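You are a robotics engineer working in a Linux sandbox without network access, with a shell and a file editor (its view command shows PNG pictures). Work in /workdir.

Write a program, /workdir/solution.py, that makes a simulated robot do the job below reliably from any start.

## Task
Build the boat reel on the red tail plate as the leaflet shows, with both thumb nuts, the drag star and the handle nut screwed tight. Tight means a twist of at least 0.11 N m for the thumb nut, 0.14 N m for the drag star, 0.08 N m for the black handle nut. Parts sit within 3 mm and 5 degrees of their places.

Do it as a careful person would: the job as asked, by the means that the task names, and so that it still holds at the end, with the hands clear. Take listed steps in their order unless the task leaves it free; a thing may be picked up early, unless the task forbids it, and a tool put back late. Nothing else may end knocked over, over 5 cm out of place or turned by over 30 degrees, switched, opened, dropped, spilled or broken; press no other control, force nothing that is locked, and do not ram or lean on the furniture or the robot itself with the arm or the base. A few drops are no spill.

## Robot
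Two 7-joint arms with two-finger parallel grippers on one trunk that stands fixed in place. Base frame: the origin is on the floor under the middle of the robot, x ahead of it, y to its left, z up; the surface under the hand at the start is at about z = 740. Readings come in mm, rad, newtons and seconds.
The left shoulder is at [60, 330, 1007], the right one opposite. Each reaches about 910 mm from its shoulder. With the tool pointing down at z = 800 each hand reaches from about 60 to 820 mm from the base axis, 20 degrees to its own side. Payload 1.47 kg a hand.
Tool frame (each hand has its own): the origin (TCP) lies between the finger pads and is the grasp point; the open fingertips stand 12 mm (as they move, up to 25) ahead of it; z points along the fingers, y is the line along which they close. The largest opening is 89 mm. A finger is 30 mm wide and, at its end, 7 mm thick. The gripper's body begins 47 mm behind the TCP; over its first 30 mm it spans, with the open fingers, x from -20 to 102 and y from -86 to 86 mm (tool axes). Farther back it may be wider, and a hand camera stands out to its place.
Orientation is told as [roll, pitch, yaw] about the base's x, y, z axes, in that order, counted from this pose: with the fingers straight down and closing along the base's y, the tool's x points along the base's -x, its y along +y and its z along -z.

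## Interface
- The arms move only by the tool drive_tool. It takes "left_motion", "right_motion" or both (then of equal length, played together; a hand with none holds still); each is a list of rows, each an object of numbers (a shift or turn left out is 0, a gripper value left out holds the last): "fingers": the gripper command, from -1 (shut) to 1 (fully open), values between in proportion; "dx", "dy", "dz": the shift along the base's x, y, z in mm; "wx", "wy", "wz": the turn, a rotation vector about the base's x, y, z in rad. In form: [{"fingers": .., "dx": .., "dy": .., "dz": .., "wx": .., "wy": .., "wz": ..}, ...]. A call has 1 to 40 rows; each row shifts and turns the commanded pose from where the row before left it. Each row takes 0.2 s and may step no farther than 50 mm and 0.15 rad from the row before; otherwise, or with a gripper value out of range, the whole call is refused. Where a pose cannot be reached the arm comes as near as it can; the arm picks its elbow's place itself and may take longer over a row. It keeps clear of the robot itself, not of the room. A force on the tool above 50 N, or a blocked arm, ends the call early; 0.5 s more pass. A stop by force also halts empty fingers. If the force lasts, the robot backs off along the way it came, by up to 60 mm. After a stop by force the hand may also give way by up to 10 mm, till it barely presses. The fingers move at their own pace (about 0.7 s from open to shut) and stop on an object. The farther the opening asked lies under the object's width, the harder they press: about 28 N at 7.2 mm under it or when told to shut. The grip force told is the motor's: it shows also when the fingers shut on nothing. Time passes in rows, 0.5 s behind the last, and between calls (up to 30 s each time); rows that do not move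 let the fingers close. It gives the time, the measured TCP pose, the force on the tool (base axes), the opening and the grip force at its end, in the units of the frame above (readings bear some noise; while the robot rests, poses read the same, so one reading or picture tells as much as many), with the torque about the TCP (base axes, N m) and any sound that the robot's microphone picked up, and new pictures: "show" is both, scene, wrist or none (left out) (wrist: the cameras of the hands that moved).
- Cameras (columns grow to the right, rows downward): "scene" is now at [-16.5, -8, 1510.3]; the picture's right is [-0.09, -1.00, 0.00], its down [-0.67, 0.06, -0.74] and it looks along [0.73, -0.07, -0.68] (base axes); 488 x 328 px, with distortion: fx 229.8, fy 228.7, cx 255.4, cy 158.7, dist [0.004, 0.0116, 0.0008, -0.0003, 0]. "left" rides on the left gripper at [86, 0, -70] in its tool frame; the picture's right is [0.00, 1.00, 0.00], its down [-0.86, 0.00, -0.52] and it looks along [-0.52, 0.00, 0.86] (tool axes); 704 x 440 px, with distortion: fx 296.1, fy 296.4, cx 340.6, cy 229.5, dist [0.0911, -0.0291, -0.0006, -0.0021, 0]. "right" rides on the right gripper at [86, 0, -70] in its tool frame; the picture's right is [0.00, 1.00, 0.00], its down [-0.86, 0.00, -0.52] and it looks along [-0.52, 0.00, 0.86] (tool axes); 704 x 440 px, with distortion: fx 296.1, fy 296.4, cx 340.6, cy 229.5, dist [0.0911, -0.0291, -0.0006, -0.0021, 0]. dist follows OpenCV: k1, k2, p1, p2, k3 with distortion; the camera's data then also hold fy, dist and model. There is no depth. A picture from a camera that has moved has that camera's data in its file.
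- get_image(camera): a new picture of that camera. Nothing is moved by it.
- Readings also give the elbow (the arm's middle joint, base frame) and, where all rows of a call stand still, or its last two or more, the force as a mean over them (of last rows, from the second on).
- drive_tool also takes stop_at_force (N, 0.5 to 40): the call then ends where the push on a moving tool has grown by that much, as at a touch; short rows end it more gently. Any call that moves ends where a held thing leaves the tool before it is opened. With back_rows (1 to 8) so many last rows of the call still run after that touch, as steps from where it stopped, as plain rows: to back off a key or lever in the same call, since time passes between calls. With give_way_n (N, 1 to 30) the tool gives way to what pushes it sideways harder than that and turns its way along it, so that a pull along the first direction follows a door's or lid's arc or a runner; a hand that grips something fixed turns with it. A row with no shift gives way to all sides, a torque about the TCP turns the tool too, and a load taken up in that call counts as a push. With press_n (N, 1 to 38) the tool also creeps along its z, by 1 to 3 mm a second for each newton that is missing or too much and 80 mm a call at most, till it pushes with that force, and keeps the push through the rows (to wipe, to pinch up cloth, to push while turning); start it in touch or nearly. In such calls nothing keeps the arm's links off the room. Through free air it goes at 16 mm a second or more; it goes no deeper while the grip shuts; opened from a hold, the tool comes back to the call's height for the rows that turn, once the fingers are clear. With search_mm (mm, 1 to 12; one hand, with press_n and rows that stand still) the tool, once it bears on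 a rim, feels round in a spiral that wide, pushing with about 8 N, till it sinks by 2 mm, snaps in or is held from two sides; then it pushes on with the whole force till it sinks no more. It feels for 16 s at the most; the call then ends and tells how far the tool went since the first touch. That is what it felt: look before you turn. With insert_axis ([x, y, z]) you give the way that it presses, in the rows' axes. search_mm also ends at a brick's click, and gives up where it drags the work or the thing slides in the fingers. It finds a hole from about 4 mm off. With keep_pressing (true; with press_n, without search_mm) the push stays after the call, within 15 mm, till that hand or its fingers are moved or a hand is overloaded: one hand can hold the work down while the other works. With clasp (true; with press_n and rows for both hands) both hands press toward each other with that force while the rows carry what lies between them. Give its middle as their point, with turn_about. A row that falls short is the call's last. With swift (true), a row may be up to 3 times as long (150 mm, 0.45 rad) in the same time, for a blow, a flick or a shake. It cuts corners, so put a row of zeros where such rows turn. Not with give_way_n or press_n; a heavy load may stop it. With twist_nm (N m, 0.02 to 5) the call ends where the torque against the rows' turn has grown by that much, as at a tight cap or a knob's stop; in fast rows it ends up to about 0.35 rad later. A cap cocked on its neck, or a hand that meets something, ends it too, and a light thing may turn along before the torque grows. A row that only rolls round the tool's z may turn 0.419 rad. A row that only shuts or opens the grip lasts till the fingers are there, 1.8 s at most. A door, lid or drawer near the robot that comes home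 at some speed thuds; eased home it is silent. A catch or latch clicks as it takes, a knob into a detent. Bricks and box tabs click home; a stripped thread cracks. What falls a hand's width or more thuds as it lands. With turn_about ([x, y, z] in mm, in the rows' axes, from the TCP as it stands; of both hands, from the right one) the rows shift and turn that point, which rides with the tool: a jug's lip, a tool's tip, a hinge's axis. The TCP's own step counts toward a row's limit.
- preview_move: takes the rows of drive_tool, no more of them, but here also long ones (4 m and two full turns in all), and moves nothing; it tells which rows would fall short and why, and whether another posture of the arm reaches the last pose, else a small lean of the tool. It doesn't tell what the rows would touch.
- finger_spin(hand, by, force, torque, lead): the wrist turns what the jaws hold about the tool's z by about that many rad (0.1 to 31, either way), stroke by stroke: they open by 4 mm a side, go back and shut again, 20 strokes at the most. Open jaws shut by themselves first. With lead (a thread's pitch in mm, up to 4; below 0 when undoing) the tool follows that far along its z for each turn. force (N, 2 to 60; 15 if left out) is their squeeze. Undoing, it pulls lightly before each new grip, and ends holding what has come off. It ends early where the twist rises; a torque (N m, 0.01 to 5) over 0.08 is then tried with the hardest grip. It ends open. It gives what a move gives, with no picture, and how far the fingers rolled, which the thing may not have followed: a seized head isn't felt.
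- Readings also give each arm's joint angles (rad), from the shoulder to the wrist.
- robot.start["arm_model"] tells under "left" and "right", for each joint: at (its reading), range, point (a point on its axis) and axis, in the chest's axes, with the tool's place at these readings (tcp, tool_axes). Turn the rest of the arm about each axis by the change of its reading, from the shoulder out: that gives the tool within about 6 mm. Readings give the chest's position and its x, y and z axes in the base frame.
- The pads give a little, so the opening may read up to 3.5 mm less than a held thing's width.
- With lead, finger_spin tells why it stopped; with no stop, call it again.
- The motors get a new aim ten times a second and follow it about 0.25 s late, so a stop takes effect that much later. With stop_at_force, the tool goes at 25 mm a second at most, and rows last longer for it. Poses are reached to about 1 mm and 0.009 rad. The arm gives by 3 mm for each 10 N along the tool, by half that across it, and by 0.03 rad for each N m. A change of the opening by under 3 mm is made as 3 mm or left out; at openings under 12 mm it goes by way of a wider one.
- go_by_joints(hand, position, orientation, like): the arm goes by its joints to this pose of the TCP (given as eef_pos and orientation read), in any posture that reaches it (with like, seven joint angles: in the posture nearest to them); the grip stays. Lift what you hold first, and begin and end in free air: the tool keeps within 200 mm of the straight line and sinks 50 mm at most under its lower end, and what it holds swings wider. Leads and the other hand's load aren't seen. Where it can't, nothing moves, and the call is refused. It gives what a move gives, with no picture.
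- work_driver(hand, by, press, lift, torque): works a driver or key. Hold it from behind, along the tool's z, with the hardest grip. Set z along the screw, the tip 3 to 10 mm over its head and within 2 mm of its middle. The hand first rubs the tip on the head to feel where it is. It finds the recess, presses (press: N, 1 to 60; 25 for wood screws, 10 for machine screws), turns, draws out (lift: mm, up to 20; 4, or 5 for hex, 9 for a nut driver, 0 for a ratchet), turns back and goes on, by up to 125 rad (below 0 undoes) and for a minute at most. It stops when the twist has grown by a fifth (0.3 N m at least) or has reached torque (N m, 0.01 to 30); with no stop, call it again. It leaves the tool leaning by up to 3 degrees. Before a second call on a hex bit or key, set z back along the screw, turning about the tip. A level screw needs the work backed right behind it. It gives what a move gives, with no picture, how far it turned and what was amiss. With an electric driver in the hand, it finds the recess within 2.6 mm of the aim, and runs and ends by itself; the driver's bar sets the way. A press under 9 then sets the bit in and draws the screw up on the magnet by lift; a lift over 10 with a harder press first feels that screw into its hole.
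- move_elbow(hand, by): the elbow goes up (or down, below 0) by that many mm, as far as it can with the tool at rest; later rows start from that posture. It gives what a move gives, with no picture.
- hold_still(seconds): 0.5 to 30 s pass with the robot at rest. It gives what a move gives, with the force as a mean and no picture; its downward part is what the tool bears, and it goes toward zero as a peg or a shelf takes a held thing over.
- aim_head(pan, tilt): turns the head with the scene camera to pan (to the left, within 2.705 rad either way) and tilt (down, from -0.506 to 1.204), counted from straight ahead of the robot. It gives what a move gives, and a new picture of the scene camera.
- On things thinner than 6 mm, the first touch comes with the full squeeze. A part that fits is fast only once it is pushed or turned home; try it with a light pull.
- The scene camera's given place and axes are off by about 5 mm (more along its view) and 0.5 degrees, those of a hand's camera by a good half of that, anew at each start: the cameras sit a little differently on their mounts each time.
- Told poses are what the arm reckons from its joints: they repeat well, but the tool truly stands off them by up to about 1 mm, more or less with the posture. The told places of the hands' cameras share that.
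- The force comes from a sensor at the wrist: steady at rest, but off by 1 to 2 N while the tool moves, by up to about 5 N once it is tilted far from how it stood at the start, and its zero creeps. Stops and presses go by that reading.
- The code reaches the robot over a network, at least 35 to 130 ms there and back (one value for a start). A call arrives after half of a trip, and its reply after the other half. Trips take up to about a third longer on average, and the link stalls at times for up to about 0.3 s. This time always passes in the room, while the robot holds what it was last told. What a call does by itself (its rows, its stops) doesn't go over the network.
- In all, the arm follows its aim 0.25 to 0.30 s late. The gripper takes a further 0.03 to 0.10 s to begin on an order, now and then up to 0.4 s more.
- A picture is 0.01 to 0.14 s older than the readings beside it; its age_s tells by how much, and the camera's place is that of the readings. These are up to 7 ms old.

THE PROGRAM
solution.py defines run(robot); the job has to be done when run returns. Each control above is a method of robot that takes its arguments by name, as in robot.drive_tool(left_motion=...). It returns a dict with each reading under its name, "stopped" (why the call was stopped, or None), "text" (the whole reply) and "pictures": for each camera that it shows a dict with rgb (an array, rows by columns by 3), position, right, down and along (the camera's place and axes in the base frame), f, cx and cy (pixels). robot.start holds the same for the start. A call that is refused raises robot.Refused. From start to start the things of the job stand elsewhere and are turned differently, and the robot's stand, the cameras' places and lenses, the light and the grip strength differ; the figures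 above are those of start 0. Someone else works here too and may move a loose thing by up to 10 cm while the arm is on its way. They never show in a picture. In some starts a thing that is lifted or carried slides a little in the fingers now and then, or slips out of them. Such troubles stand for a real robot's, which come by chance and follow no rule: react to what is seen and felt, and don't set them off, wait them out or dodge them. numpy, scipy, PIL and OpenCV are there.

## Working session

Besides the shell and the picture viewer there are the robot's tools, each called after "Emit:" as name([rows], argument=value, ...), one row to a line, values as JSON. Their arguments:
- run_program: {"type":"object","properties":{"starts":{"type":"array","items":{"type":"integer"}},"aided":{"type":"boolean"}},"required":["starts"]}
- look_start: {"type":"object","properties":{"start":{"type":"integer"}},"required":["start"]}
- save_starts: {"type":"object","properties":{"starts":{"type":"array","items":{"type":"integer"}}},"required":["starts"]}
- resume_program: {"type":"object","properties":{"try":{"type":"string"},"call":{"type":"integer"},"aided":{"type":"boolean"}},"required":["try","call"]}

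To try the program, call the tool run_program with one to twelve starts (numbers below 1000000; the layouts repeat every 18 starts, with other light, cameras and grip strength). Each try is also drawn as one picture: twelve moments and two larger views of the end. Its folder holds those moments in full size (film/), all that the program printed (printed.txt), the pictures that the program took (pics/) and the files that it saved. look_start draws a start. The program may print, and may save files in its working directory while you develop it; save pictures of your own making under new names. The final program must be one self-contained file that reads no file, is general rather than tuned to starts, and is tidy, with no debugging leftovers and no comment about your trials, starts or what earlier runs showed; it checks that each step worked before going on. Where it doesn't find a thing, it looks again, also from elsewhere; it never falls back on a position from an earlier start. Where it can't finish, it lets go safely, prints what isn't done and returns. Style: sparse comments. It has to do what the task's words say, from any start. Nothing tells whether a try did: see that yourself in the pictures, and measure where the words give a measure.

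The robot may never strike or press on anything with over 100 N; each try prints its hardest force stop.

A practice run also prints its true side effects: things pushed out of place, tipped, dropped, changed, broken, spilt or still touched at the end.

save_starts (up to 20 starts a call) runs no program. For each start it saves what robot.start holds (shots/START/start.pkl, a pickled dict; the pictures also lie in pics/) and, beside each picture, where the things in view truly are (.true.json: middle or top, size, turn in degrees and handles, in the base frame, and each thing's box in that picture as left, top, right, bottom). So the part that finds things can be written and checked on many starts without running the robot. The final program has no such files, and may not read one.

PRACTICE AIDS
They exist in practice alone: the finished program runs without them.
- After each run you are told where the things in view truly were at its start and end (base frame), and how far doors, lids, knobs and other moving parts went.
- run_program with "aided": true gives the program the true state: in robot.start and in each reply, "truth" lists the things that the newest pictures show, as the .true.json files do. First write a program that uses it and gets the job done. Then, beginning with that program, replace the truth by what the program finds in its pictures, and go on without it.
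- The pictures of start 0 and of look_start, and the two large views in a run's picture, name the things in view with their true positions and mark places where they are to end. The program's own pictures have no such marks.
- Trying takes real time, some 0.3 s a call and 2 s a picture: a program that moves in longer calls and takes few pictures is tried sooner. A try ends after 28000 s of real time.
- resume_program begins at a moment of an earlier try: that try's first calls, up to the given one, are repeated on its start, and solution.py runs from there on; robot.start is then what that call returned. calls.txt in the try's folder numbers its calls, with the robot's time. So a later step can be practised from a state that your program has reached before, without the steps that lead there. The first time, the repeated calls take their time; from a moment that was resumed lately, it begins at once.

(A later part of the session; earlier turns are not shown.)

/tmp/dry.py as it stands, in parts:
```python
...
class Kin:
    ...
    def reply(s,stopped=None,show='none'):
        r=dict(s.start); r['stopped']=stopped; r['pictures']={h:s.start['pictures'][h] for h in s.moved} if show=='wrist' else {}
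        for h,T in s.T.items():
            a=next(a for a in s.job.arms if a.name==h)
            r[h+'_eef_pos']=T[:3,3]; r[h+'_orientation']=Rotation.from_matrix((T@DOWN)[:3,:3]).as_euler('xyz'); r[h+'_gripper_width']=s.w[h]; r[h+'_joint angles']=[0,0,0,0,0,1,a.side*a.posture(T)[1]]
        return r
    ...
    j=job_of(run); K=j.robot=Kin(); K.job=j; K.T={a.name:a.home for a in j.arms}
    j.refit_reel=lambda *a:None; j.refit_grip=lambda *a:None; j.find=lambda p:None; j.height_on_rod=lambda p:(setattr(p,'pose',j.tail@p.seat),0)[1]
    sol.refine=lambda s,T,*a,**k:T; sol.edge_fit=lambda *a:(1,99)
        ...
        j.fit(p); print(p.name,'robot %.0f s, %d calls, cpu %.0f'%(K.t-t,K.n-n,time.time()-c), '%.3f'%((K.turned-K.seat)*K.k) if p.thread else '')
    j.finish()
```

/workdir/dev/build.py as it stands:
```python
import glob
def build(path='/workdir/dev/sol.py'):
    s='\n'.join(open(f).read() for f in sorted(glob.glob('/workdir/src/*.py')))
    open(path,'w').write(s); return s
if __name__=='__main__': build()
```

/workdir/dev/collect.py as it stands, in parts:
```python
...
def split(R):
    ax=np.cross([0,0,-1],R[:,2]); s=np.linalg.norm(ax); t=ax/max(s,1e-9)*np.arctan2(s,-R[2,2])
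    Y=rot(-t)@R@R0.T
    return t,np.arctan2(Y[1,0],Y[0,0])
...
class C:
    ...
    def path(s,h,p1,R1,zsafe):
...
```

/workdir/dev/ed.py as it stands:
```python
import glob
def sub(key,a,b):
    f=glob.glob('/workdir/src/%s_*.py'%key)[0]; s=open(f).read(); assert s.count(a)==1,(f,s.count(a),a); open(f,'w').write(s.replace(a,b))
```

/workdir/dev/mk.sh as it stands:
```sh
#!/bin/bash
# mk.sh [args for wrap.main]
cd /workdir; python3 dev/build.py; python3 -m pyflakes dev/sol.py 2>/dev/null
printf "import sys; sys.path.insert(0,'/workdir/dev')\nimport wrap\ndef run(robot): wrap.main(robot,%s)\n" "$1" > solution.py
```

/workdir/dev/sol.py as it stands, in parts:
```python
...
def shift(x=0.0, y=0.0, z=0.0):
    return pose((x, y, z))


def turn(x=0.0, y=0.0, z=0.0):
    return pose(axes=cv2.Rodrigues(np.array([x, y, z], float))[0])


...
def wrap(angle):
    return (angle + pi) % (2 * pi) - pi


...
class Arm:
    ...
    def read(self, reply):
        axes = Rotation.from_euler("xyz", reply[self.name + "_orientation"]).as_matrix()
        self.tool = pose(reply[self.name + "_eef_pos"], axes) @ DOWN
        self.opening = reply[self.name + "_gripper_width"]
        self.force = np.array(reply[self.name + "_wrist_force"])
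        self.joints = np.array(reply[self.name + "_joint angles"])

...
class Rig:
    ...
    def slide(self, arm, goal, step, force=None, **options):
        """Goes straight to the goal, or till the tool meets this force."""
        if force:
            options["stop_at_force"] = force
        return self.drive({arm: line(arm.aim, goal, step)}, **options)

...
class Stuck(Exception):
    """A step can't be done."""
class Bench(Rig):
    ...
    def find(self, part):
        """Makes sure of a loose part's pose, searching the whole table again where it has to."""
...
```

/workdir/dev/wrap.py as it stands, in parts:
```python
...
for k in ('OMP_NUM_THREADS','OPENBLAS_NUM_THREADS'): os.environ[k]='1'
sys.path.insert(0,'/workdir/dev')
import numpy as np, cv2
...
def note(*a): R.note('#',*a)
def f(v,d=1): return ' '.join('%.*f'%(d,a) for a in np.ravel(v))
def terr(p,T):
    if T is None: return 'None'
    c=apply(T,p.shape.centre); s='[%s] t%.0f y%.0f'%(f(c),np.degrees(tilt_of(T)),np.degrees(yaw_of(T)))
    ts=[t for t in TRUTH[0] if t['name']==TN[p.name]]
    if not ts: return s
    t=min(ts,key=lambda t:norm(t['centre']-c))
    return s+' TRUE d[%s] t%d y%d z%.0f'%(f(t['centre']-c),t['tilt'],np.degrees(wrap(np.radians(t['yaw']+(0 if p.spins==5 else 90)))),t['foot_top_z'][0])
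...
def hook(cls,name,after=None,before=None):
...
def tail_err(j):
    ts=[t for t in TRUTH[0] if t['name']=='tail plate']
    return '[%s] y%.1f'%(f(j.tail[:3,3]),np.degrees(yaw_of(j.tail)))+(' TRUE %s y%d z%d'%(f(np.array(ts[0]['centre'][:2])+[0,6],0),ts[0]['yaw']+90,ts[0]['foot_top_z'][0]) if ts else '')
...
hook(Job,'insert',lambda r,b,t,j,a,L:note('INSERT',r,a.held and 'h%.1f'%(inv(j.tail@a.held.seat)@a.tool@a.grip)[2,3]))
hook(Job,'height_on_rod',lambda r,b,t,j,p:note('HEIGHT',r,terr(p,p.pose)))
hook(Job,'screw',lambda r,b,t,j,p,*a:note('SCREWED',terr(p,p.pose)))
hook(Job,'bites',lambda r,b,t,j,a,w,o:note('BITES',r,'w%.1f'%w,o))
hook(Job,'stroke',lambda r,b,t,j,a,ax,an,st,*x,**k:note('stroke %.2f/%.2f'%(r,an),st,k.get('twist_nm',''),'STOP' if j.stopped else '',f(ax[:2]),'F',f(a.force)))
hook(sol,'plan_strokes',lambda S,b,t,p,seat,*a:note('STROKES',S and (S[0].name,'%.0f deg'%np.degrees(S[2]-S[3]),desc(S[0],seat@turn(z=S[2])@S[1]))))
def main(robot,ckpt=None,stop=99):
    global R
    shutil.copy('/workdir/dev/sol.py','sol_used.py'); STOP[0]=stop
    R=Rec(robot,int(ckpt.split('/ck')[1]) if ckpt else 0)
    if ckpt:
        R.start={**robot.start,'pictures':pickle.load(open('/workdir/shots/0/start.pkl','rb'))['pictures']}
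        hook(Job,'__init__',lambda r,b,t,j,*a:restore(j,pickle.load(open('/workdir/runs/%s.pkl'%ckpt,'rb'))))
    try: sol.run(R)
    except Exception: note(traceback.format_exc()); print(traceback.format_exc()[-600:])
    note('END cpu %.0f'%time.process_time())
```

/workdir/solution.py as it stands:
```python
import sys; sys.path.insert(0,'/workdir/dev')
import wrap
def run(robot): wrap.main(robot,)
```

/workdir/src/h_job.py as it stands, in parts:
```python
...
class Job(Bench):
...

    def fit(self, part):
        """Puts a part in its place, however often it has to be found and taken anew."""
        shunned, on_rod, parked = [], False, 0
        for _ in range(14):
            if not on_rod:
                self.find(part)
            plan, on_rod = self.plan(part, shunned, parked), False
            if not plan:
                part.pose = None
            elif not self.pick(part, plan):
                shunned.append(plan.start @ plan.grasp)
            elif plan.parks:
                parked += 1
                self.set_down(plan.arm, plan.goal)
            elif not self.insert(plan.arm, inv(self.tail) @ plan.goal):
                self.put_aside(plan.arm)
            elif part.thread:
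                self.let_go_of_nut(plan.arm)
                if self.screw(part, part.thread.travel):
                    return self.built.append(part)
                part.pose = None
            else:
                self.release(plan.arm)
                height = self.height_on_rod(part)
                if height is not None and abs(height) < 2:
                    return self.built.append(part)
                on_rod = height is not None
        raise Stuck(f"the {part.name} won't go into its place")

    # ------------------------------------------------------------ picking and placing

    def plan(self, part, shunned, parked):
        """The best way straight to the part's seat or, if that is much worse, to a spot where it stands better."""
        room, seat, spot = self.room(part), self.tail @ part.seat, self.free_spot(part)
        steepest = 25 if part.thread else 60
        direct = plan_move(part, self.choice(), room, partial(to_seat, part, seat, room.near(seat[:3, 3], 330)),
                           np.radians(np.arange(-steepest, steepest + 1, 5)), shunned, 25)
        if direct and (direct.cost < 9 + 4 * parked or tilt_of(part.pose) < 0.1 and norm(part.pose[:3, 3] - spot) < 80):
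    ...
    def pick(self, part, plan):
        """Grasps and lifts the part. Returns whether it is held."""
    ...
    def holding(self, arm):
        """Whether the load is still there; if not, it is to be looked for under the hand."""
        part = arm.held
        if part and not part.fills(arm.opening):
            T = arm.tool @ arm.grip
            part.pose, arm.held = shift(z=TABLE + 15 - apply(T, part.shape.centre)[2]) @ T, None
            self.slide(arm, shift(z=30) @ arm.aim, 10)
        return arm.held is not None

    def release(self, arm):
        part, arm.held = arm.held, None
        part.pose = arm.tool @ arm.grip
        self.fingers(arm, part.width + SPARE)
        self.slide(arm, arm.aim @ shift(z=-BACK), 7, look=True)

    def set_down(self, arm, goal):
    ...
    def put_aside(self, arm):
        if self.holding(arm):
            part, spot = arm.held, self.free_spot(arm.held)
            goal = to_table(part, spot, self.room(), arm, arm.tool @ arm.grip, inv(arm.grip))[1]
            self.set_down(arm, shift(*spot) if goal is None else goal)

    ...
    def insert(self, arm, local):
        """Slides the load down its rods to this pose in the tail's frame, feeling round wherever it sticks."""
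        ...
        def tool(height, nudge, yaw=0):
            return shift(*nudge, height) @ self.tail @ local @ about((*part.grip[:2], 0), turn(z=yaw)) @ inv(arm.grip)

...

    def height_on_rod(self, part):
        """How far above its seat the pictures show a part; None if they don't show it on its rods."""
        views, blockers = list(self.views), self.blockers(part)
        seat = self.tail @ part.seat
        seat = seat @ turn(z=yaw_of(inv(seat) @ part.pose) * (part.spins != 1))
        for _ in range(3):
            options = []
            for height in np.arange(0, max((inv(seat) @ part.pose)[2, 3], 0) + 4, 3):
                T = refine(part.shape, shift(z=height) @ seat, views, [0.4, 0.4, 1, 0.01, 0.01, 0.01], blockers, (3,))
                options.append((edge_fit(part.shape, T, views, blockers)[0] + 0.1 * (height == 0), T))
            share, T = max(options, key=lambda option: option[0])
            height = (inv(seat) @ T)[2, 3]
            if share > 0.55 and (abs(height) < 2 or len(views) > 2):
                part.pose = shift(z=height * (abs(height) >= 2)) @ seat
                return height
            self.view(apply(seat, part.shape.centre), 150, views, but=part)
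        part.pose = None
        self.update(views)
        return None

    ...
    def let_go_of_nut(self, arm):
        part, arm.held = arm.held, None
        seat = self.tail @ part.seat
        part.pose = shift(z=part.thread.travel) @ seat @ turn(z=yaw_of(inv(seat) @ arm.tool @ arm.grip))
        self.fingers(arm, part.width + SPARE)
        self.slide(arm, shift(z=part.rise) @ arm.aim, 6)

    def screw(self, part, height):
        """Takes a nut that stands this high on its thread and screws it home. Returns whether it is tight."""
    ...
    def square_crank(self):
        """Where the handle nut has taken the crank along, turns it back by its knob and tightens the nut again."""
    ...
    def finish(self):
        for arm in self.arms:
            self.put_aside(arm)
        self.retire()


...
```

```bash
cd /workdir; python3 - <<'EOF'
import sys; sys.path.insert(0,'/workdir/dev')
from ed import sub
s=open('src/h_job.py').read()
a=s.index('    def fit(self, part):'); b=s.index('    # ------------------------------------------------------------ picking and placing')
s=s[:a]+'''    def fit(self, part):
        """Puts a part in its place, however often it has to be found and taken anew."""
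        shunned, height, parked = [], None, 0
        for _ in range(14):
            if height is None:
                self.find(part)
            plan, height = self.plan(part, shunned, parked), None
            if not plan:
                part.pose = None
            elif not self.pick(part, plan):
                shunned.append(plan.start @ plan.grasp)
            elif plan.parks:
                parked += 1
                self.set_down(plan.arm, plan.goal)
            else:
                shunned.append(plan.start @ plan.grasp)
                height = self.deliver(part, plan)
                if height is not None and (self.screw(part, height) if part.thread else abs(height) < 2):
                    return self.built.append(part)
                if part.thread and height is not None:
                    part.pose = height = None
        raise Stuck(f"the {part.name} won't go into its place")

    def deliver(self, part, plan):
        """Takes a held part to its rods. Returns how far over its seat it is left there; None if it is elsewhere."""
        arm, seat = plan.arm, self.tail @ part.seat
        if self.insert(arm, inv(self.tail) @ plan.goal):
            if part.thread:
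                self.let_go_of_nut(arm)
                return part.thread.travel
            self.release(arm)
            return self.height_on_rod(part, (part.pose - seat)[2, 3])
        self.put_aside(arm)
        return self.height_on_rod(part, part.rise - 8) if norm((part.pose - seat)[:2, 3]) < 10 else None

'''+s[b:]
open('src/h_job.py','w').write(s)
sub('h','''    def height_on_rod(self, part):
        """How far above its seat the pictures show a part; None if they don't show it on its rods."""
        views, blockers = list(self.views), self.blockers(part)''','''    def height_on_rod(self, part, highest):
        """How far over its seat the pictures show a part; None if they don't show it on its rods."""
        views, blockers = list(self.views), self.blockers(part)''')
sub('h','np.arange(0, max((inv(seat) @ part.pose)[2, 3], 0) + 4, 3)','np.arange(0, max(highest, 0) + 4, 3)')
sub('h','''            self.slide(arm, shift(z=30) @ arm.aim, 10)
''','''            self.slide(arm, shift(z=30) @ arm.aim, 10, look=True)
''')
w=open('dev/wrap.py').read()
w=w.replace("hook(Job,'height_on_rod',lambda r,b,t,j,p:","hook(Job,'height_on_rod',lambda r,b,t,j,p,*a:")
w=w.replace("note('SCREWED',terr(p,p.pose))","note('SCREWED',r,terr(p,p.pose))")
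w=w.replace("hook(Job,'bites',lambda r,b,t,j,a,w,o:note('BITES',r,'w%.1f'%w,o))","""hook(Job,'bites',lambda r,b,t,j,a,w,o:note('BITES',r,'w%.1f'%w[2],o))
hook(Job,'caught',lambda r,b,t,j,a,w:note('CAUGHT',r,f(j.pushes),'h%.1f'%(inv(j.tail@a.held.seat)@a.tool@a.grip)[2,3]))
def slid(r,b,t,j,a,goal,step,force=None,**k):
    if step==1.2 and a.held: note('peck h%.1f'%(inv(j.tail@a.held.seat)@a.tool@a.grip)[2,3],'at',f(((inv(j.tail@a.held.seat)@a.tool@a.grip))[:2,3]),'F',f(a.force),'' if r else 'STOP')
hook(Job,'slide',slid)
hook(Job,'crank_yaw',lambda r,b,t,j,p:note('CRANK %.1f %.0fs'%(np.degrees(r),t),terr(p,p.pose),tail_err(j)))
def skew(deg):
    g=Job.insert
    Job.insert=lambda j,a,L:g(j,a,L@turn(z=np.radians(deg)) if a.held.name=='crank' else L)
    h=Job.height_on_rod
    def hr(j,p,x):
        if p.name!='crank': return h(j,p,x)
        s=p.seat; p.seat=s@turn(z=np.radians(deg)); r=h(j,p,x); p.seat=s; return r
    Job.height_on_rod=hr""")
w=w.replace("def main(robot,ckpt=None,stop=99):\n    global R\n","def main(robot,ckpt=None,stop=99,skews={}):\n    global R\n    n=int(os.getcwd().split('start')[-1].split('/')[0] or 0)\n    if n in skews: skew(skews[n])\n")
open('dev/wrap.py','w').write(w)
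EOF
python3 dev/build.py
python3 - <<'EOF'
s=open('/tmp/dry.py').read()
s=s.replace("j.height_on_rod=lambda p:","j.height_on_rod=lambda p,h:").replace("for h,T in s.T.items():","for h,T in s.T.items():")
s=s.replace("    j.finish()","""    Y=[0.6,0.2,0]
    def cy(c): y=Y.pop(0); c.pose=j.tail@c.seat@turn(z=y); K.turned=K.seat; print('crank',y); return y
    j.crank_yaw=cy; j.square_crank(); print(Y)
    j.finish()""")
open('/tmp/dry.py','w').write(s)
EOF
time python3 /tmp/dry.py; cat dev/rec.py
```

```text
spool robot 30 s, 12 calls, cpu 7 
foot robot 57 s, 23 calls, cpu 4 
pillar robot 37 s, 12 calls, cpu 3 
pillar robot 37 s, 13 calls, cpu 2 
bridge plate robot 27 s, 11 calls, cpu 1 
pinion robot 24 s, 11 calls, cpu 1 
main gear robot 31 s, 12 calls, cpu 1 
drag washer robot 29 s, 12 calls, cpu 2 
spacer robot 33 s, 13 calls, cpu 0 
side cover robot 32 s, 12 calls, cpu 1 
thumb nut robot 202 s, 104 calls, cpu 4 0.151
thumb nut robot 201 s, 104 calls, cpu 4 0.155
drag star robot 159 s, 67 calls, cpu 1 0.195
crank robot 25 s, 11 calls, cpu 0 
handle nut robot 184 s, 79 calls, cpu 1 0.091
crank 0.6
crank 0.2
crank 0
[]
spool robot 32 s, 12 calls, cpu 7 
foot robot 33 s, 13 calls, cpu 0 
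pillar robot 33 s, 12 calls, cpu 4 
pillar robot 33 s, 12 calls, cpu 2 
bridge plate robot 27 s, 11 calls, cpu 2 
pinion robot 25 s, 11 calls, cpu 2 
main gear robot 35 s, 13 calls, cpu 3 
drag washer robot 29 s, 12 calls, cpu 2 
spacer robot 30 s, 12 calls, cpu 1 
side cover robot 32 s, 12 calls, cpu 1 
thumb nut robot 243 s, 128 calls, cpu 6 0.154
thumb nut robot 203 s, 104 calls, cpu 4 0.155
drag star robot 184 s, 77 calls, cpu 2 0.172
crank robot 25 s, 11 calls, cpu 0 
handle nut robot 184 s, 79 calls, cpu 1 0.118
crank 0.6
crank 0.2
crank 0
[]
"""Dev-only wrapper: logs every call (arguments, reply, pictures) to log.pkl as a stream."""
import pickle, cv2, numpy as np, time
class Rec:
    def __init__(s,robot,n0=0):
        s._r=robot; s.start=robot.start; s.Refused=robot.Refused; s.n=n0; s.tag=''
        s._f=open('log.pkl','wb'); s._t=open('log.txt','w'); s._keep('start',{},robot.start)
    def note(s,*a): print(*a,file=s._t,flush=True)
    def _keep(s,name,kw,r):
        r=dict(r); r['pictures']={c:{**p,'rgb':cv2.imencode('.png',p['rgb'])[1]} for c,p in r.get('pictures',{}).items()}
        r['call']=(s.n,name,kw); pickle.dump((s.tag,r),s._f); s._f.flush()
        if name=='start' or 't' not in r: return
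        hs=[h for h in('left','right') if h+'_motion' in kw or kw.get('hand')==h]
        o={k:v for k,v in kw.items() if 'motion' not in k and k not in('show','hand')}
        x=[l for l in r['text'].split('\n') if l and not l.startswith(('t:','left_','right_','chest','head','left joints','right joints'))]
        f=lambda v,d:' '.join('%.*f'%(d,a) for a in v)
        s.note(s.n,'%.1f'%r['t'],s.tag,'' if name=='drive_tool' else name,o or '',*['%s[%s|%s] F[%s] M[%s] w%.1f g%.0f'%(h[0],f(r[h+'_eef_pos'],1),f(r[h+'_orientation'],3),f(r[h+'_wrist_force'],1),f(r[h+'_wrist_torque'],2),r[h+'_gripper_width'],r[h+'_gripper_force']) for h in hs],x or '')
    def __getattr__(s,name):
        fn=getattr(s._r,name)
        def call(**kw):
            r=fn(**kw); s.n+=1; s._keep(name,kw,r); return r
        return call
def stream(run,decode=True):
    out=[]
    with open(f'/workdir/runs/{run}/log.pkl','rb') as f:
        while True:
            try: t,r=pickle.load(f)
            except (EOFError,pickle.UnpicklingError): break
            if decode:
                for p in r['pictures'].values(): p['rgb']=cv2.imdecode(p['rgb'],1)
            out.append((t,r))
    return out
real	1m10.885s
user	1m11.137s
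sys	0m0.652s
```

```bash
cd /workdir; dev/mk.sh "skews={24:9,30:-12,33:5}"; cat solution.py; free -m; df -h . | tail -1
```

```text
import sys; sys.path.insert(0,'/workdir/dev')
import wrap
def run(robot): wrap.main(robot,skews={24:9,30:-12,33:5})
               total        used        free      shared  buff/cache   available
Mem:            3984         334        3485          13         397        3649
Swap:              0           0           0
/dev/vda        252G  4.3G   77G   6% /
```

Emit:
run_program(starts=[19,24,28,29,30,31,33,34,43,44], aided=true)

```text
start 19: the program ran to its end; ended at 1430 s after 650 calls; force stops 0; side effects: none; picture: runs/019_start19/film.png
truly, at the start (base frame, mm): yellow spool middle [749.0, 265.0, 761.0], turned -173.0 degrees; frame pillar middle [701.0, 132.0, 774.0], turned 155.0 degrees; frame pillar middle [477.0, 183.0, 762.0], turned -27.0 degrees; reel foot middle [478.0, 256.0, 748.0], turned 177.0 degrees; bridge plate middle [656.0, 270.0, 794.0], turned -90.0 degrees; steel pinion middle [484.0, -6.0, 746.0], turned -20.0 degrees; brass main gear middle [554.0, 70.0, 756.0], turned 119.0 degrees; black drag washer middle [534.0, -194.0, 760.0], turned -88.0 degrees; brass spacer middle [653.0, -484.0, 750.0], turned -43.0 degrees; red side cover middle [647.0, -218.0, 767.0], turned -88.0 degrees; crank handle middle [643.0, -396.0, 769.0], turned -88.0 degrees; thumb nut middle [559.0, -262.0, 757.0], turned -78.0 degrees; thumb nut middle [337.0, -345.0, 745.0], turned -55.0 degrees; drag star middle [567.0, -324.0, 756.0], turned -38.0 degrees; black handle nut middle [496.0, -362.0, 748.0], turned -117.0 degrees; frame board middle [610.0, 195.0, 758.0], turned -90.0 degrees
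truly, at the end (base frame, mm): yellow spool middle [590.0, -51.0, 787.0], turned -174.0 degrees; reel foot middle [590.0, -13.0, 788.0], turned -90.0 degrees; bridge plate middle [590.0, -51.0, 844.0], turned -91.0 degrees; steel pinion middle [590.0, -50.0, 820.0], turned -165.0 degrees; brass main gear middle [590.0, -74.0, 818.0], turned -2.0 degrees; black drag washer middle [590.0, -74.0, 824.0], turned -93.0 degrees; red side cover middle [590.0, -51.0, 829.0], turned -91.0 degrees; crank handle middle [579.0, -77.0, 876.0], turned -76.0 degrees; drag star middle [591.0, -73.0, 851.0], turned 42.0 degrees; drive board middle [605.0, -297.0, 751.0], turned -88.0 degrees; frame board middle [610.0, 195.0, 758.0], turned -90.0 degrees
Stopped: the crank won't stay square under a tight handle nut. Not fitted: none

start 24: the program ran to its end; ended at 1390 s after 583 calls; force stops 0; side effects: none; picture: runs/019_start24/film.png
truly, at the start (base frame, mm): yellow spool middle [556.0, 417.0, 761.0], turned 136.0 degrees; frame pillar middle [633.0, 154.0, 774.0], turned 12.0 degrees; frame pillar middle [535.0, 56.0, 762.0], turned 140.0 degrees; reel foot middle [522.0, 291.0, 762.0], turned -130.0 degrees; bridge plate middle [706.0, 320.0, 794.0], turned -90.0 degrees; steel pinion middle [793.0, 77.0, 746.0], turned 179.0 degrees; brass main gear middle [726.0, 199.0, 756.0], turned -23.0 degrees; black drag washer middle [592.0, -140.0, 760.0], turned -90.0 degrees; brass spacer middle [771.0, 16.0, 750.0], turned 33.0 degrees; red side cover middle [704.0, -167.0, 767.0], turned -90.0 degrees; crank handle middle [695.0, -345.0, 769.0], turned -90.0 degrees; thumb nut middle [519.0, -198.0, 745.0], turned 112.0 degrees; thumb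 nut middle [607.0, -425.0, 745.0], turned 141.0 degrees; drag star middle [605.0, -265.0, 756.0], turned 18.0 degrees; black handle nut middle [786.0, -90.0, 748.0], turned -95.0 degrees; tail plate middle [640.0, -6.0, 797.0], turned -90.0 degrees
truly, at the end (base frame, mm): yellow spool middle [641.0, -1.0, 787.0], turned 65.0 degrees; reel foot middle [641.0, 37.0, 788.0], turned -91.0 degrees; red side cover middle [641.0, 0.0, 829.0], turned -91.0 degrees; crank handle middle [630.0, -24.0, 876.0], turned -89.0 degrees; thumb nut middle [601.0, 0.0, 839.0], turned 162.0 degrees; drag star middle [641.0, -21.0, 851.0], turned 70.0 degrees; black handle nut middle [641.0, -23.0, 877.0], turned -10.0 degrees; frame board middle [660.0, 245.0, 758.0], turned -90.0 degrees; drive board middle [660.0, -246.0, 751.0], turned -90.0 degrees
The reel is built.

start 28: the program ran to its end; ended at 1271 s after 529 calls; force stops 0; side effects: none; picture: runs/019_start28/film.png
truly, at the start (base frame, mm): yellow spool middle [443.0, 51.0, 761.0], turned 59.0 degrees; frame pillar middle [498.0, 349.0, 762.0], turned 126.0 degrees; frame pillar middle [473.0, 296.0, 762.0], turned 140.0 degrees; reel foot middle [622.0, 140.0, 774.0], turned -149.0 degrees; bridge plate middle [656.0, 270.0, 794.0], turned -90.0 degrees; steel pinion middle [429.0, 125.0, 746.0], turned 166.0 degrees; brass main gear middle [666.0, 404.0, 744.0], turned -28.0 degrees; black drag washer middle [542.0, -190.0, 760.0], turned -90.0 degrees; brass spacer middle [693.0, -330.0, 762.0], turned -31.0 degrees; red side cover middle [635.0, -199.0, 767.0], turned -172.0 degrees; crank handle middle [645.0, -395.0, 769.0], turned -90.0 degrees; thumb nut middle [560.0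, -346.0, 757.0], turned -79.0 degrees; thumb nut middle [582.0, -481.0, 745.0], turned -81.0 degrees; drag star middle [704.0, -461.0, 744.0], turned -14.0 degrees; black handle nut middle [477.0, -237.0, 748.0], turned -173.0 degrees; frame board middle [610.0, 195.0, 758.0], turned -90.0 degrees
truly, at the end (base frame, mm): yellow spool middle [590.0, -50.0, 787.0], turned 28.0 degrees; reel foot middle [591.0, -12.0, 788.0], turned -91.0 degrees; bridge plate middle [591.0, -49.0, 844.0], turned -90.0 degrees; red side cover middle [591.0, -49.0, 829.0], turned -91.0 degrees; crank handle middle [580.0, -72.0, 876.0], turned -90.0 degrees; thumb nut middle [551.0, -49.0, 839.0], turned 5.0 degrees; thumb nut middle [629.0, -50.0, 839.0], turned -96.0 degrees; drag star middle [589.0, -72.0, 851.0], turned 154.0 degrees; black handle nut middle [591.0, -72.0, 877.0], turned -103.0 degrees; drive board middle [610.0, -295.0, 751.0], turned -90.0 degrees; frame board middle [610.0, 195.0, 758.0], turned -90.0 degrees
The reel is built.

start 29: the program ran to its end; ended at 1273 s after 560 calls; force stops 0; side effects: none; picture: runs/019_start29/film.png
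truly, at the start (base frame, mm): yellow spool middle [613.0, 87.0, 773.0], turned -19.0 degrees; frame pillar middle [465.0, 317.0, 762.0], turned 52.0 degrees; frame pillar middle [726.0, 200.0, 762.0], turned -107.0 degrees; reel foot middle [551.0, 311.0, 774.0], turned 83.0 degrees; bridge plate middle [656.0, 270.0, 794.0], turned -90.0 degrees; steel pinion middle [746.0, -17.0, 746.0], turned -45.0 degrees; brass main gear middle [437.0, 150.0, 744.0], turned -137.0 degrees; black drag washer middle [542.0, -190.0, 760.0], turned -90.0 degrees; brass spacer middle [486.0, -136.0, 750.0], turned 98.0 degrees; red side cover middle [570.0, -488.0, 755.0], turned -56.0 degrees; crank handle middle [645.0, -395.0, 769.0], turned -90.0 degrees; thumb nut middle [404.0, -182.0, 745.0], turned -14.0 degrees; thumb nut middle [611.0, -250.0, 757.0], turned 91.0 degrees; drag star middle [496.0, -304.0, 750.0], turned 96.0 degrees; black handle nut middle [669.0, -344.0, 760.0], turned -63.0 degrees; drive board middle [610.0, -295.0, 751.0], turned -90.0 degrees
truly, at the end (base frame, mm): yellow spool middle [589.0, -50.0, 787.0], turned -7.0 degrees; frame pillar middle [551.0, -51.0, 788.0], turned 58.0 degrees; frame pillar middle [629.0, -50.0, 788.0], turned -119.0 degrees; reel foot middle [590.0, -12.0, 788.0], turned -89.0 degrees; bridge plate middle [590.0, -50.0, 844.0], turned -89.0 degrees; red side cover middle [590.0, -49.0, 829.0], turned -89.0 degrees; crank handle middle [580.0, -74.0, 876.0], turned -88.0 degrees; thumb nut middle [551.0, -50.0, 839.0], turned 119.0 degrees; drag star middle [590.0, -76.0, 851.0], turned -101.0 degrees; black handle nut middle [591.0, -73.0, 877.0], turned 12.0 degrees; drive board middle [610.0, -295.0, 751.0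], turned -90.0 degrees; frame board middle [610.0, 195.0, 758.0], turned -90.0 degrees
The reel is built.

start 30: the program ran to its end; ended at 1290 s after 562 calls; force stops 0; side effects: none; picture: runs/019_start30/film.png
truly, at the start (base frame, mm): yellow spool middle [545.0, 74.0, 761.0], turned 169.0 degrees; frame pillar middle [686.0, 56.0, 774.0], turned 86.0 degrees; frame pillar middle [707.0, 13.0, 774.0], turned -93.0 degrees; reel foot middle [618.0, 29.0, 774.0], turned -153.0 degrees; bridge plate middle [723.0, 208.0, 794.0], turned -90.0 degrees; steel pinion middle [516.0, 3.0, 746.0], turned 119.0 degrees; brass main gear middle [492.0, 211.0, 744.0], turned -31.0 degrees; black drag washer middle [592.0, -240.0, 760.0], turned -90.0 degrees; brass spacer middle [780.0, -340.0, 750.0], turned -161.0 degrees; red side cover middle [715.0, -243.0, 767.0], turned 92.0 degrees; crank handle middle [695.0, -445.0, 769.0], turned -90.0 degrees; thumb nut middle [506.0, -59.0, 745.0], turned -180.0 degrees; thumb nut middle [541.0, -373.0, 745.0], turned 97.0 degrees; drag star middle [499.0, -150.0, 744.0], turned -17.0 degrees; black handle nut middle [790.0, -456.0, 748.0], turned -112.0 degrees; drive board middle [660.0, -345.0, 751.0], turned -90.0 degrees
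truly, at the end (base frame, mm): yellow spool middle [641.0, -99.0, 787.0], turned 178.0 degrees; frame pillar middle [680.0, -100.0, 788.0], turned 31.0 degrees; frame pillar middle [602.0, -98.0, 788.0], turned -117.0 degrees; reel foot middle [642.0, -62.0, 788.0], turned -91.0 degrees; bridge plate middle [641.0, -99.0, 844.0], turned -91.0 degrees; red side cover middle [641.0, -99.0, 829.0], turned -91.0 degrees; crank handle middle [629.0, -122.0, 876.0], turned -92.0 degrees; thumb nut middle [602.0, -99.0, 839.0], turned 170.0 degrees; thumb nut middle [680.0, -100.0, 839.0], turned 138.0 degrees; drag star middle [642.0, -122.0, 851.0], turned 7.0 degrees; black handle nut middle [640.0, -122.0, 877.0], turned -6.0 degrees; drive board middle [660.0, -344.0, 751.0], turned -90.0 degrees; frame board middle [677.0, 133.0, 758.0], turned -90.0 degrees; tail plate middle [641.0, -106.0, 797.0], turned -91.0 degrees; reel jig middle [640.0, -100.0, 751.0], turned -90.0 degrees
The reel is built.

start 31: the program ran to its end; ended at 1296 s after 553 calls; force stops 0; side effects: none; picture: runs/019_start31/film.png
truly, at the start (base frame, mm): yellow spool middle [599.0, 66.0, 773.0], turned 90.0 degrees; frame pillar middle [466.0, 107.0, 762.0], turned -180.0 degrees; frame pillar middle [481.0, -99.0, 762.0], turned 10.0 degrees; reel foot middle [490.0, 35.0, 748.0], turned -78.0 degrees; bridge plate middle [662.0, 265.0, 794.0], turned -89.0 degrees; steel pinion middle [744.0, 22.0, 746.0], turned 134.0 degrees; brass main gear middle [456.0, 243.0, 744.0], turned -5.0 degrees; black drag washer middle [542.0, -190.0, 760.0], turned -90.0 degrees; brass spacer middle [469.0, -259.0, 750.0], turned -146.0 degrees; red side cover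 middle [654.0, -217.0, 767.0], turned -90.0 degrees; crank handle middle [645.0, -395.0, 769.0], turned -90.0 degrees; thumb nut middle [464.0, -322.0, 745.0], turned 162.0 degrees; thumb nut middle [811.0, -329.0, 745.0], turned -176.0 degrees; drag star middle [675.0, -333.0, 756.0], turned 11.0 degrees; black handle nut middle [625.0, -499.0, 748.0], turned 57.0 degrees; frame board middle [618.0, 189.0, 758.0], turned -89.0 degrees
truly, at the end (base frame, mm): yellow spool middle [590.0, -49.0, 787.0], turned 106.0 degrees; frame pillar middle [629.0, -50.0, 788.0], turned 95.0 degrees; frame pillar middle [551.0, -49.0, 788.0], turned 31.0 degrees; reel foot middle [590.0, -12.0, 788.0], turned -90.0 degrees; red side cover middle [591.0, -49.0, 829.0], turned -91.0 degrees; crank handle middle [579.0, -72.0, 876.0], turned -90.0 degrees; thumb nut middle [551.0, -49.0, 839.0], turned -113.0 degrees; drag star middle [589.0, -70.0, 851.0], turned 109.0 degrees; black handle nut middle [590.0, -72.0, 877.0], turned -155.0 degrees; drive board middle [610.0, -295.0, 751.0], turned -90.0 degrees; frame board middle [618.0, 189.0, 758.0], turned -89.0 degrees
The reel is built.

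start 33: the program ran to its end; ended at 1306 s after 559 calls; force stops 0; side effects: none; picture: runs/019_start33/film.png
truly, at the start (base frame, mm): yellow spool middle [510.0, 45.0, 761.0], turned -164.0 degrees; frame pillar middle [660.0, 495.0, 762.0], turned 89.0 degrees; frame pillar middle [528.0, 275.0, 762.0], turned 180.0 degrees; reel foot middle [498.0, 210.0, 762.0], turned -133.0 degrees; bridge plate middle [728.0, 424.0, 794.0], turned -94.0 degrees; steel pinion middle [686.0, 196.0, 746.0], turned -173.0 degrees; brass main gear middle [769.0, 72.0, 744.0], turned -43.0 degrees; black drag washer middle [594.0, -34.0, 760.0], turned -88.0 degrees; brass spacer middle [655.0, -340.0, 750.0], turned 70.0 degrees; red side cover middle [559.0, -303.0, 761.0], turned -8.0 degrees; crank handle middle [703.0, -236.0, 769.0], turned -88.0 degrees; thumb nut middle [696.0, -75.0, 757.0], turned 58.0 degrees; thumb nut middle [709.0, -38.0, 757.0], turned 139.0 degrees; drag star middle [424.0, 2.0, 744.0], turned 104.0 degrees; black handle nut middle [532.0, -152.0, 748.0], turned -145.0 degrees; tail plate middle [640.0, 94.0, 797.0], turned -90.0 degrees
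truly, at the end (base frame, mm): yellow spool middle [641.0, 100.0, 787.0], turned -172.0 degrees; frame pillar middle [680.0, 100.0, 788.0], turned 65.0 degrees; frame pillar middle [602.0, 99.0, 788.0], turned 168.0 degrees; bridge plate middle [641.0, 101.0, 844.0], turned -90.0 degrees; brass spacer middle [641.0, 76.0, 836.0], turned 147.0 degrees; red side cover middle [641.0, 100.0, 829.0], turned -90.0 degrees; crank handle middle [630.0, 77.0, 876.0], turned -90.0 degrees; thumb nut middle [601.0, 100.0, 839.0], turned 111.0 degrees; thumb nut middle [679.0, 100.0, 839.0], turned 148.0 degrees; drag star middle [639.0, 79.0, 851.0], turned 135.0 degrees; black handle nut middle [641.0, 77.0, 877.0], turned -86.0 degrees; frame board middle [678.0, 352.0, 758.0], turned -94.0 degrees; drive board middle [665.0, -137.0, 751.0], turned -88.0 degrees; tail plate middle [640.0, 94.0, 797.0], turned -90.0 degrees; reel jig middle [640.0, 100.0, 751.0], turned -90.0 degrees
The reel is built.

start 34: the program ran to its end; ended at 1338 s after 571 calls; force stops 0; side effects: none; picture: runs/019_start34/film.png
truly, at the start (base frame, mm): yellow spool middle [524.0, 524.0, 761.0], turned -121.0 degrees; frame pillar middle [580.0, 305.0, 774.0], turned 14.0 degrees; frame pillar middle [474.0, 208.0, 762.0], turned 142.0 degrees; reel foot middle [474.0, 318.0, 762.0], turned -89.0 degrees; bridge plate middle [656.0, 420.0, 794.0], turned -90.0 degrees; steel pinion middle [663.0, 235.0, 758.0], turned 155.0 degrees; brass main gear middle [821.0, 361.0, 744.0], turned 89.0 degrees; black drag washer middle [542.0, -40.0, 760.0], turned -90.0 degrees; brass spacer middle [707.0, 145.0, 750.0], turned 178.0 degrees; red side cover middle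 [671.0, -50.0, 767.0], turned 92.0 degrees; crank handle middle [645.0, -245.0, 769.0], turned -90.0 degrees; thumb nut middle [486.0, 163.0, 745.0], turned -136.0 degrees; thumb nut middle [469.0, -93.0, 745.0], turned -172.0 degrees; drag star middle [718.0, -182.0, 754.0], turned -132.0 degrees; black handle nut middle [497.0, -335.0, 748.0], turned -99.0 degrees; drive board middle [610.0, -145.0, 751.0], turned -90.0 degrees
truly, at the end (base frame, mm): yellow spool middle [591.0, 100.0, 787.0], turned 145.0 degrees; frame pillar middle [629.0, 100.0, 788.0], turned 73.0 degrees; frame pillar middle [551.0, 101.0, 788.0], turned 165.0 degrees; bridge plate middle [590.0, 101.0, 844.0], turned -91.0 degrees; brass spacer middle [590.0, 77.0, 836.0], turned -174.0 degrees; red side cover middle [591.0, 101.0, 829.0], turned -91.0 degrees; crank handle middle [579.0, 77.0, 876.0], turned -91.0 degrees; thumb nut middle [552.0, 101.0, 839.0], turned -57.0 degrees; thumb nut middle [630.0, 100.0, 839.0], turned 169.0 degrees; drag star middle [592.0, 77.0, 851.0], turned -8.0 degrees; black handle nut middle [590.0, 77.0, 877.0], turned -4.0 degrees; frame board middle [610.0, 345.0, 758.0], turned -90.0 degrees; drive board middle [610.0, -145.0, 751.0], turned -90.0 degrees; tail plate middle [590.0, 94.0, 797.0], turned -91.0 degrees; reel jig middle [590.0, 100.0, 751.0], turned -90.0 degrees
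The reel is built.

start 43: the program ran to its end; ended at 1415 s after 631 calls; force stops 0; side effects: none; picture: runs/019_start43/film.png
truly, at the start (base frame, mm): yellow spool middle [505.0, -153.0, 761.0], turned 161.0 degrees; frame pillar middle [692.0, 84.0, 774.0], turned 24.0 degrees; frame pillar middle [774.0, -97.0, 762.0], turned -144.0 degrees; reel foot middle [503.0, 236.0, 762.0], turned -118.0 degrees; bridge plate middle [687.0, 231.0, 794.0], turned -85.0 degrees; steel pinion middle [765.0, -146.0, 746.0], turned -125.0 degrees; brass main gear middle [803.0, 179.0, 744.0], turned 71.0 degrees; black drag washer middle [594.0, -231.0, 760.0], turned -89.0 degrees; brass spacer middle [517.0, -281.0, 750.0], turned 90.0 degrees; red side cover middle [712.0, -330.0, 767.0], turned -173.0 degrees; crank handle middle [702.0, -433.0, 769.0], turned -89.0 degrees; thumb nut middle [603.0, -527.0, 745.0], turned -114.0 degrees; thumb nut middle [683.0, -218.0, 757.0], turned 57.0 degrees; drag star middle [753.0, -525.0, 744.0], turned 13.0 degrees; black handle nut middle [549.0, -459.0, 749.0], turned -95.0 degrees; frame board middle [647.0, 153.0, 758.0], turned -85.0 degrees
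truly, at the end (base frame, mm): yellow spool middle [641.0, -100.0, 787.0], turned -154.0 degrees; frame pillar middle [602.0, -99.0, 788.0], turned 169.0 degrees; reel foot middle [642.0, -62.0, 788.0], turned -91.0 degrees; bridge plate middle [641.0, -99.0, 844.0], turned -91.0 degrees; steel pinion middle [641.0, -100.0, 820.0], turned -80.0 degrees; brass main gear middle [641.0, -122.0, 818.0], turned 19.0 degrees; black drag washer middle [641.0, -122.0, 824.0], turned -27.0 degrees; red side cover middle [641.0, -99.0, 829.0], turned -92.0 degrees; crank handle middle [630.0, -122.0, 876.0], turned -91.0 degrees; thumb nut middle [602.0, -99.0, 839.0], turned 118.0 degrees; drag star middle [640.0, -120.0, 851.0], turned 104.0 degrees; drive board middle [664.0, -334.0, 751.0], turned -89.0 degrees; frame board middle [647.0, 153.0, 758.0], turned -85.0 degrees; tail plate middle [641.0, -105.0, 797.0], turned -91.0 degrees; reel jig middle [640.0, -100.0, 751.0], turned -90.0 degrees
The reel is built.

start 44: the program ran to its end; ended at 1521 s after 668 calls; force stops 0; side effects: none; picture: runs/019_start44/film.png
truly, at the start (base frame, mm): yellow spool middle [547.0, 512.0, 761.0], turned 87.0 degrees; frame pillar middle [685.0, 95.0, 762.0], turned -114.0 degrees; frame pillar middle [731.0, 183.0, 762.0], turned 127.0 degrees; reel foot middle [476.0, 449.0, 762.0], turned 165.0 degrees; bridge plate middle [656.0, 420.0, 794.0], turned -90.0 degrees; steel pinion middle [482.0, 544.0, 746.0], turned 20.0 degrees; brass main gear middle [707.0, 276.0, 756.0], turned 30.0 degrees; black drag washer middle [542.0, -40.0, 760.0], turned -90.0 degrees; brass spacer middle [554.0, -317.0, 750.0], turned -151.0 degrees; red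 side cover middle [752.0, -183.0, 761.0], turned -91.0 degrees; crank handle middle [645.0, -245.0, 769.0], turned -90.0 degrees; thumb nut middle [730.0, 95.0, 745.0], turned 55.0 degrees; thumb nut middle [468.0, -153.0, 745.0], turned 175.0 degrees; drag star middle [790.0, -299.0, 744.0], turned 74.0 degrees; black handle nut middle [460.0, 0.0, 748.0], turned 35.0 degrees; frame board middle [610.0, 345.0, 758.0], turned -90.0 degrees
truly, at the end (base frame, mm): yellow spool middle [590.0, 101.0, 787.0], turned 0.0 degrees; frame pillar middle [629.0, 101.0, 788.0], turned -159.0 degrees; reel foot middle [590.0, 139.0, 788.0], turned -90.0 degrees; bridge plate middle [591.0, 101.0, 844.0], turned -89.0 degrees; brass spacer middle [591.0, 78.0, 836.0], turned -116.0 degrees; red side cover middle [591.0, 101.0, 829.0], turned -89.0 degrees; crank handle middle [580.0, 77.0, 876.0], turned -88.0 degrees; thumb nut middle [629.0, 101.0, 839.0], turned 130.0 degrees; thumb nut middle [551.0, 101.0, 839.0], turned -91.0 degrees; drag star middle [589.0, 77.0, 851.0], turned -176.0 degrees; black handle nut middle [591.0, 78.0, 877.0], turned 78.0 degrees; frame board middle [610.0, 345.0, 758.0], turned -90.0 degrees; drive board middle [610.0, -145.0, 751.0], turned -90.0 degrees; tail plate middle [590.0, 95.0, 797.0], turned -90.0 degrees; reel jig middle [590.0, 100.0, 751.0], turned -90.0 degrees
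Stopped: the crank won't stay square under a tight handle nut. Not fitted: none
```

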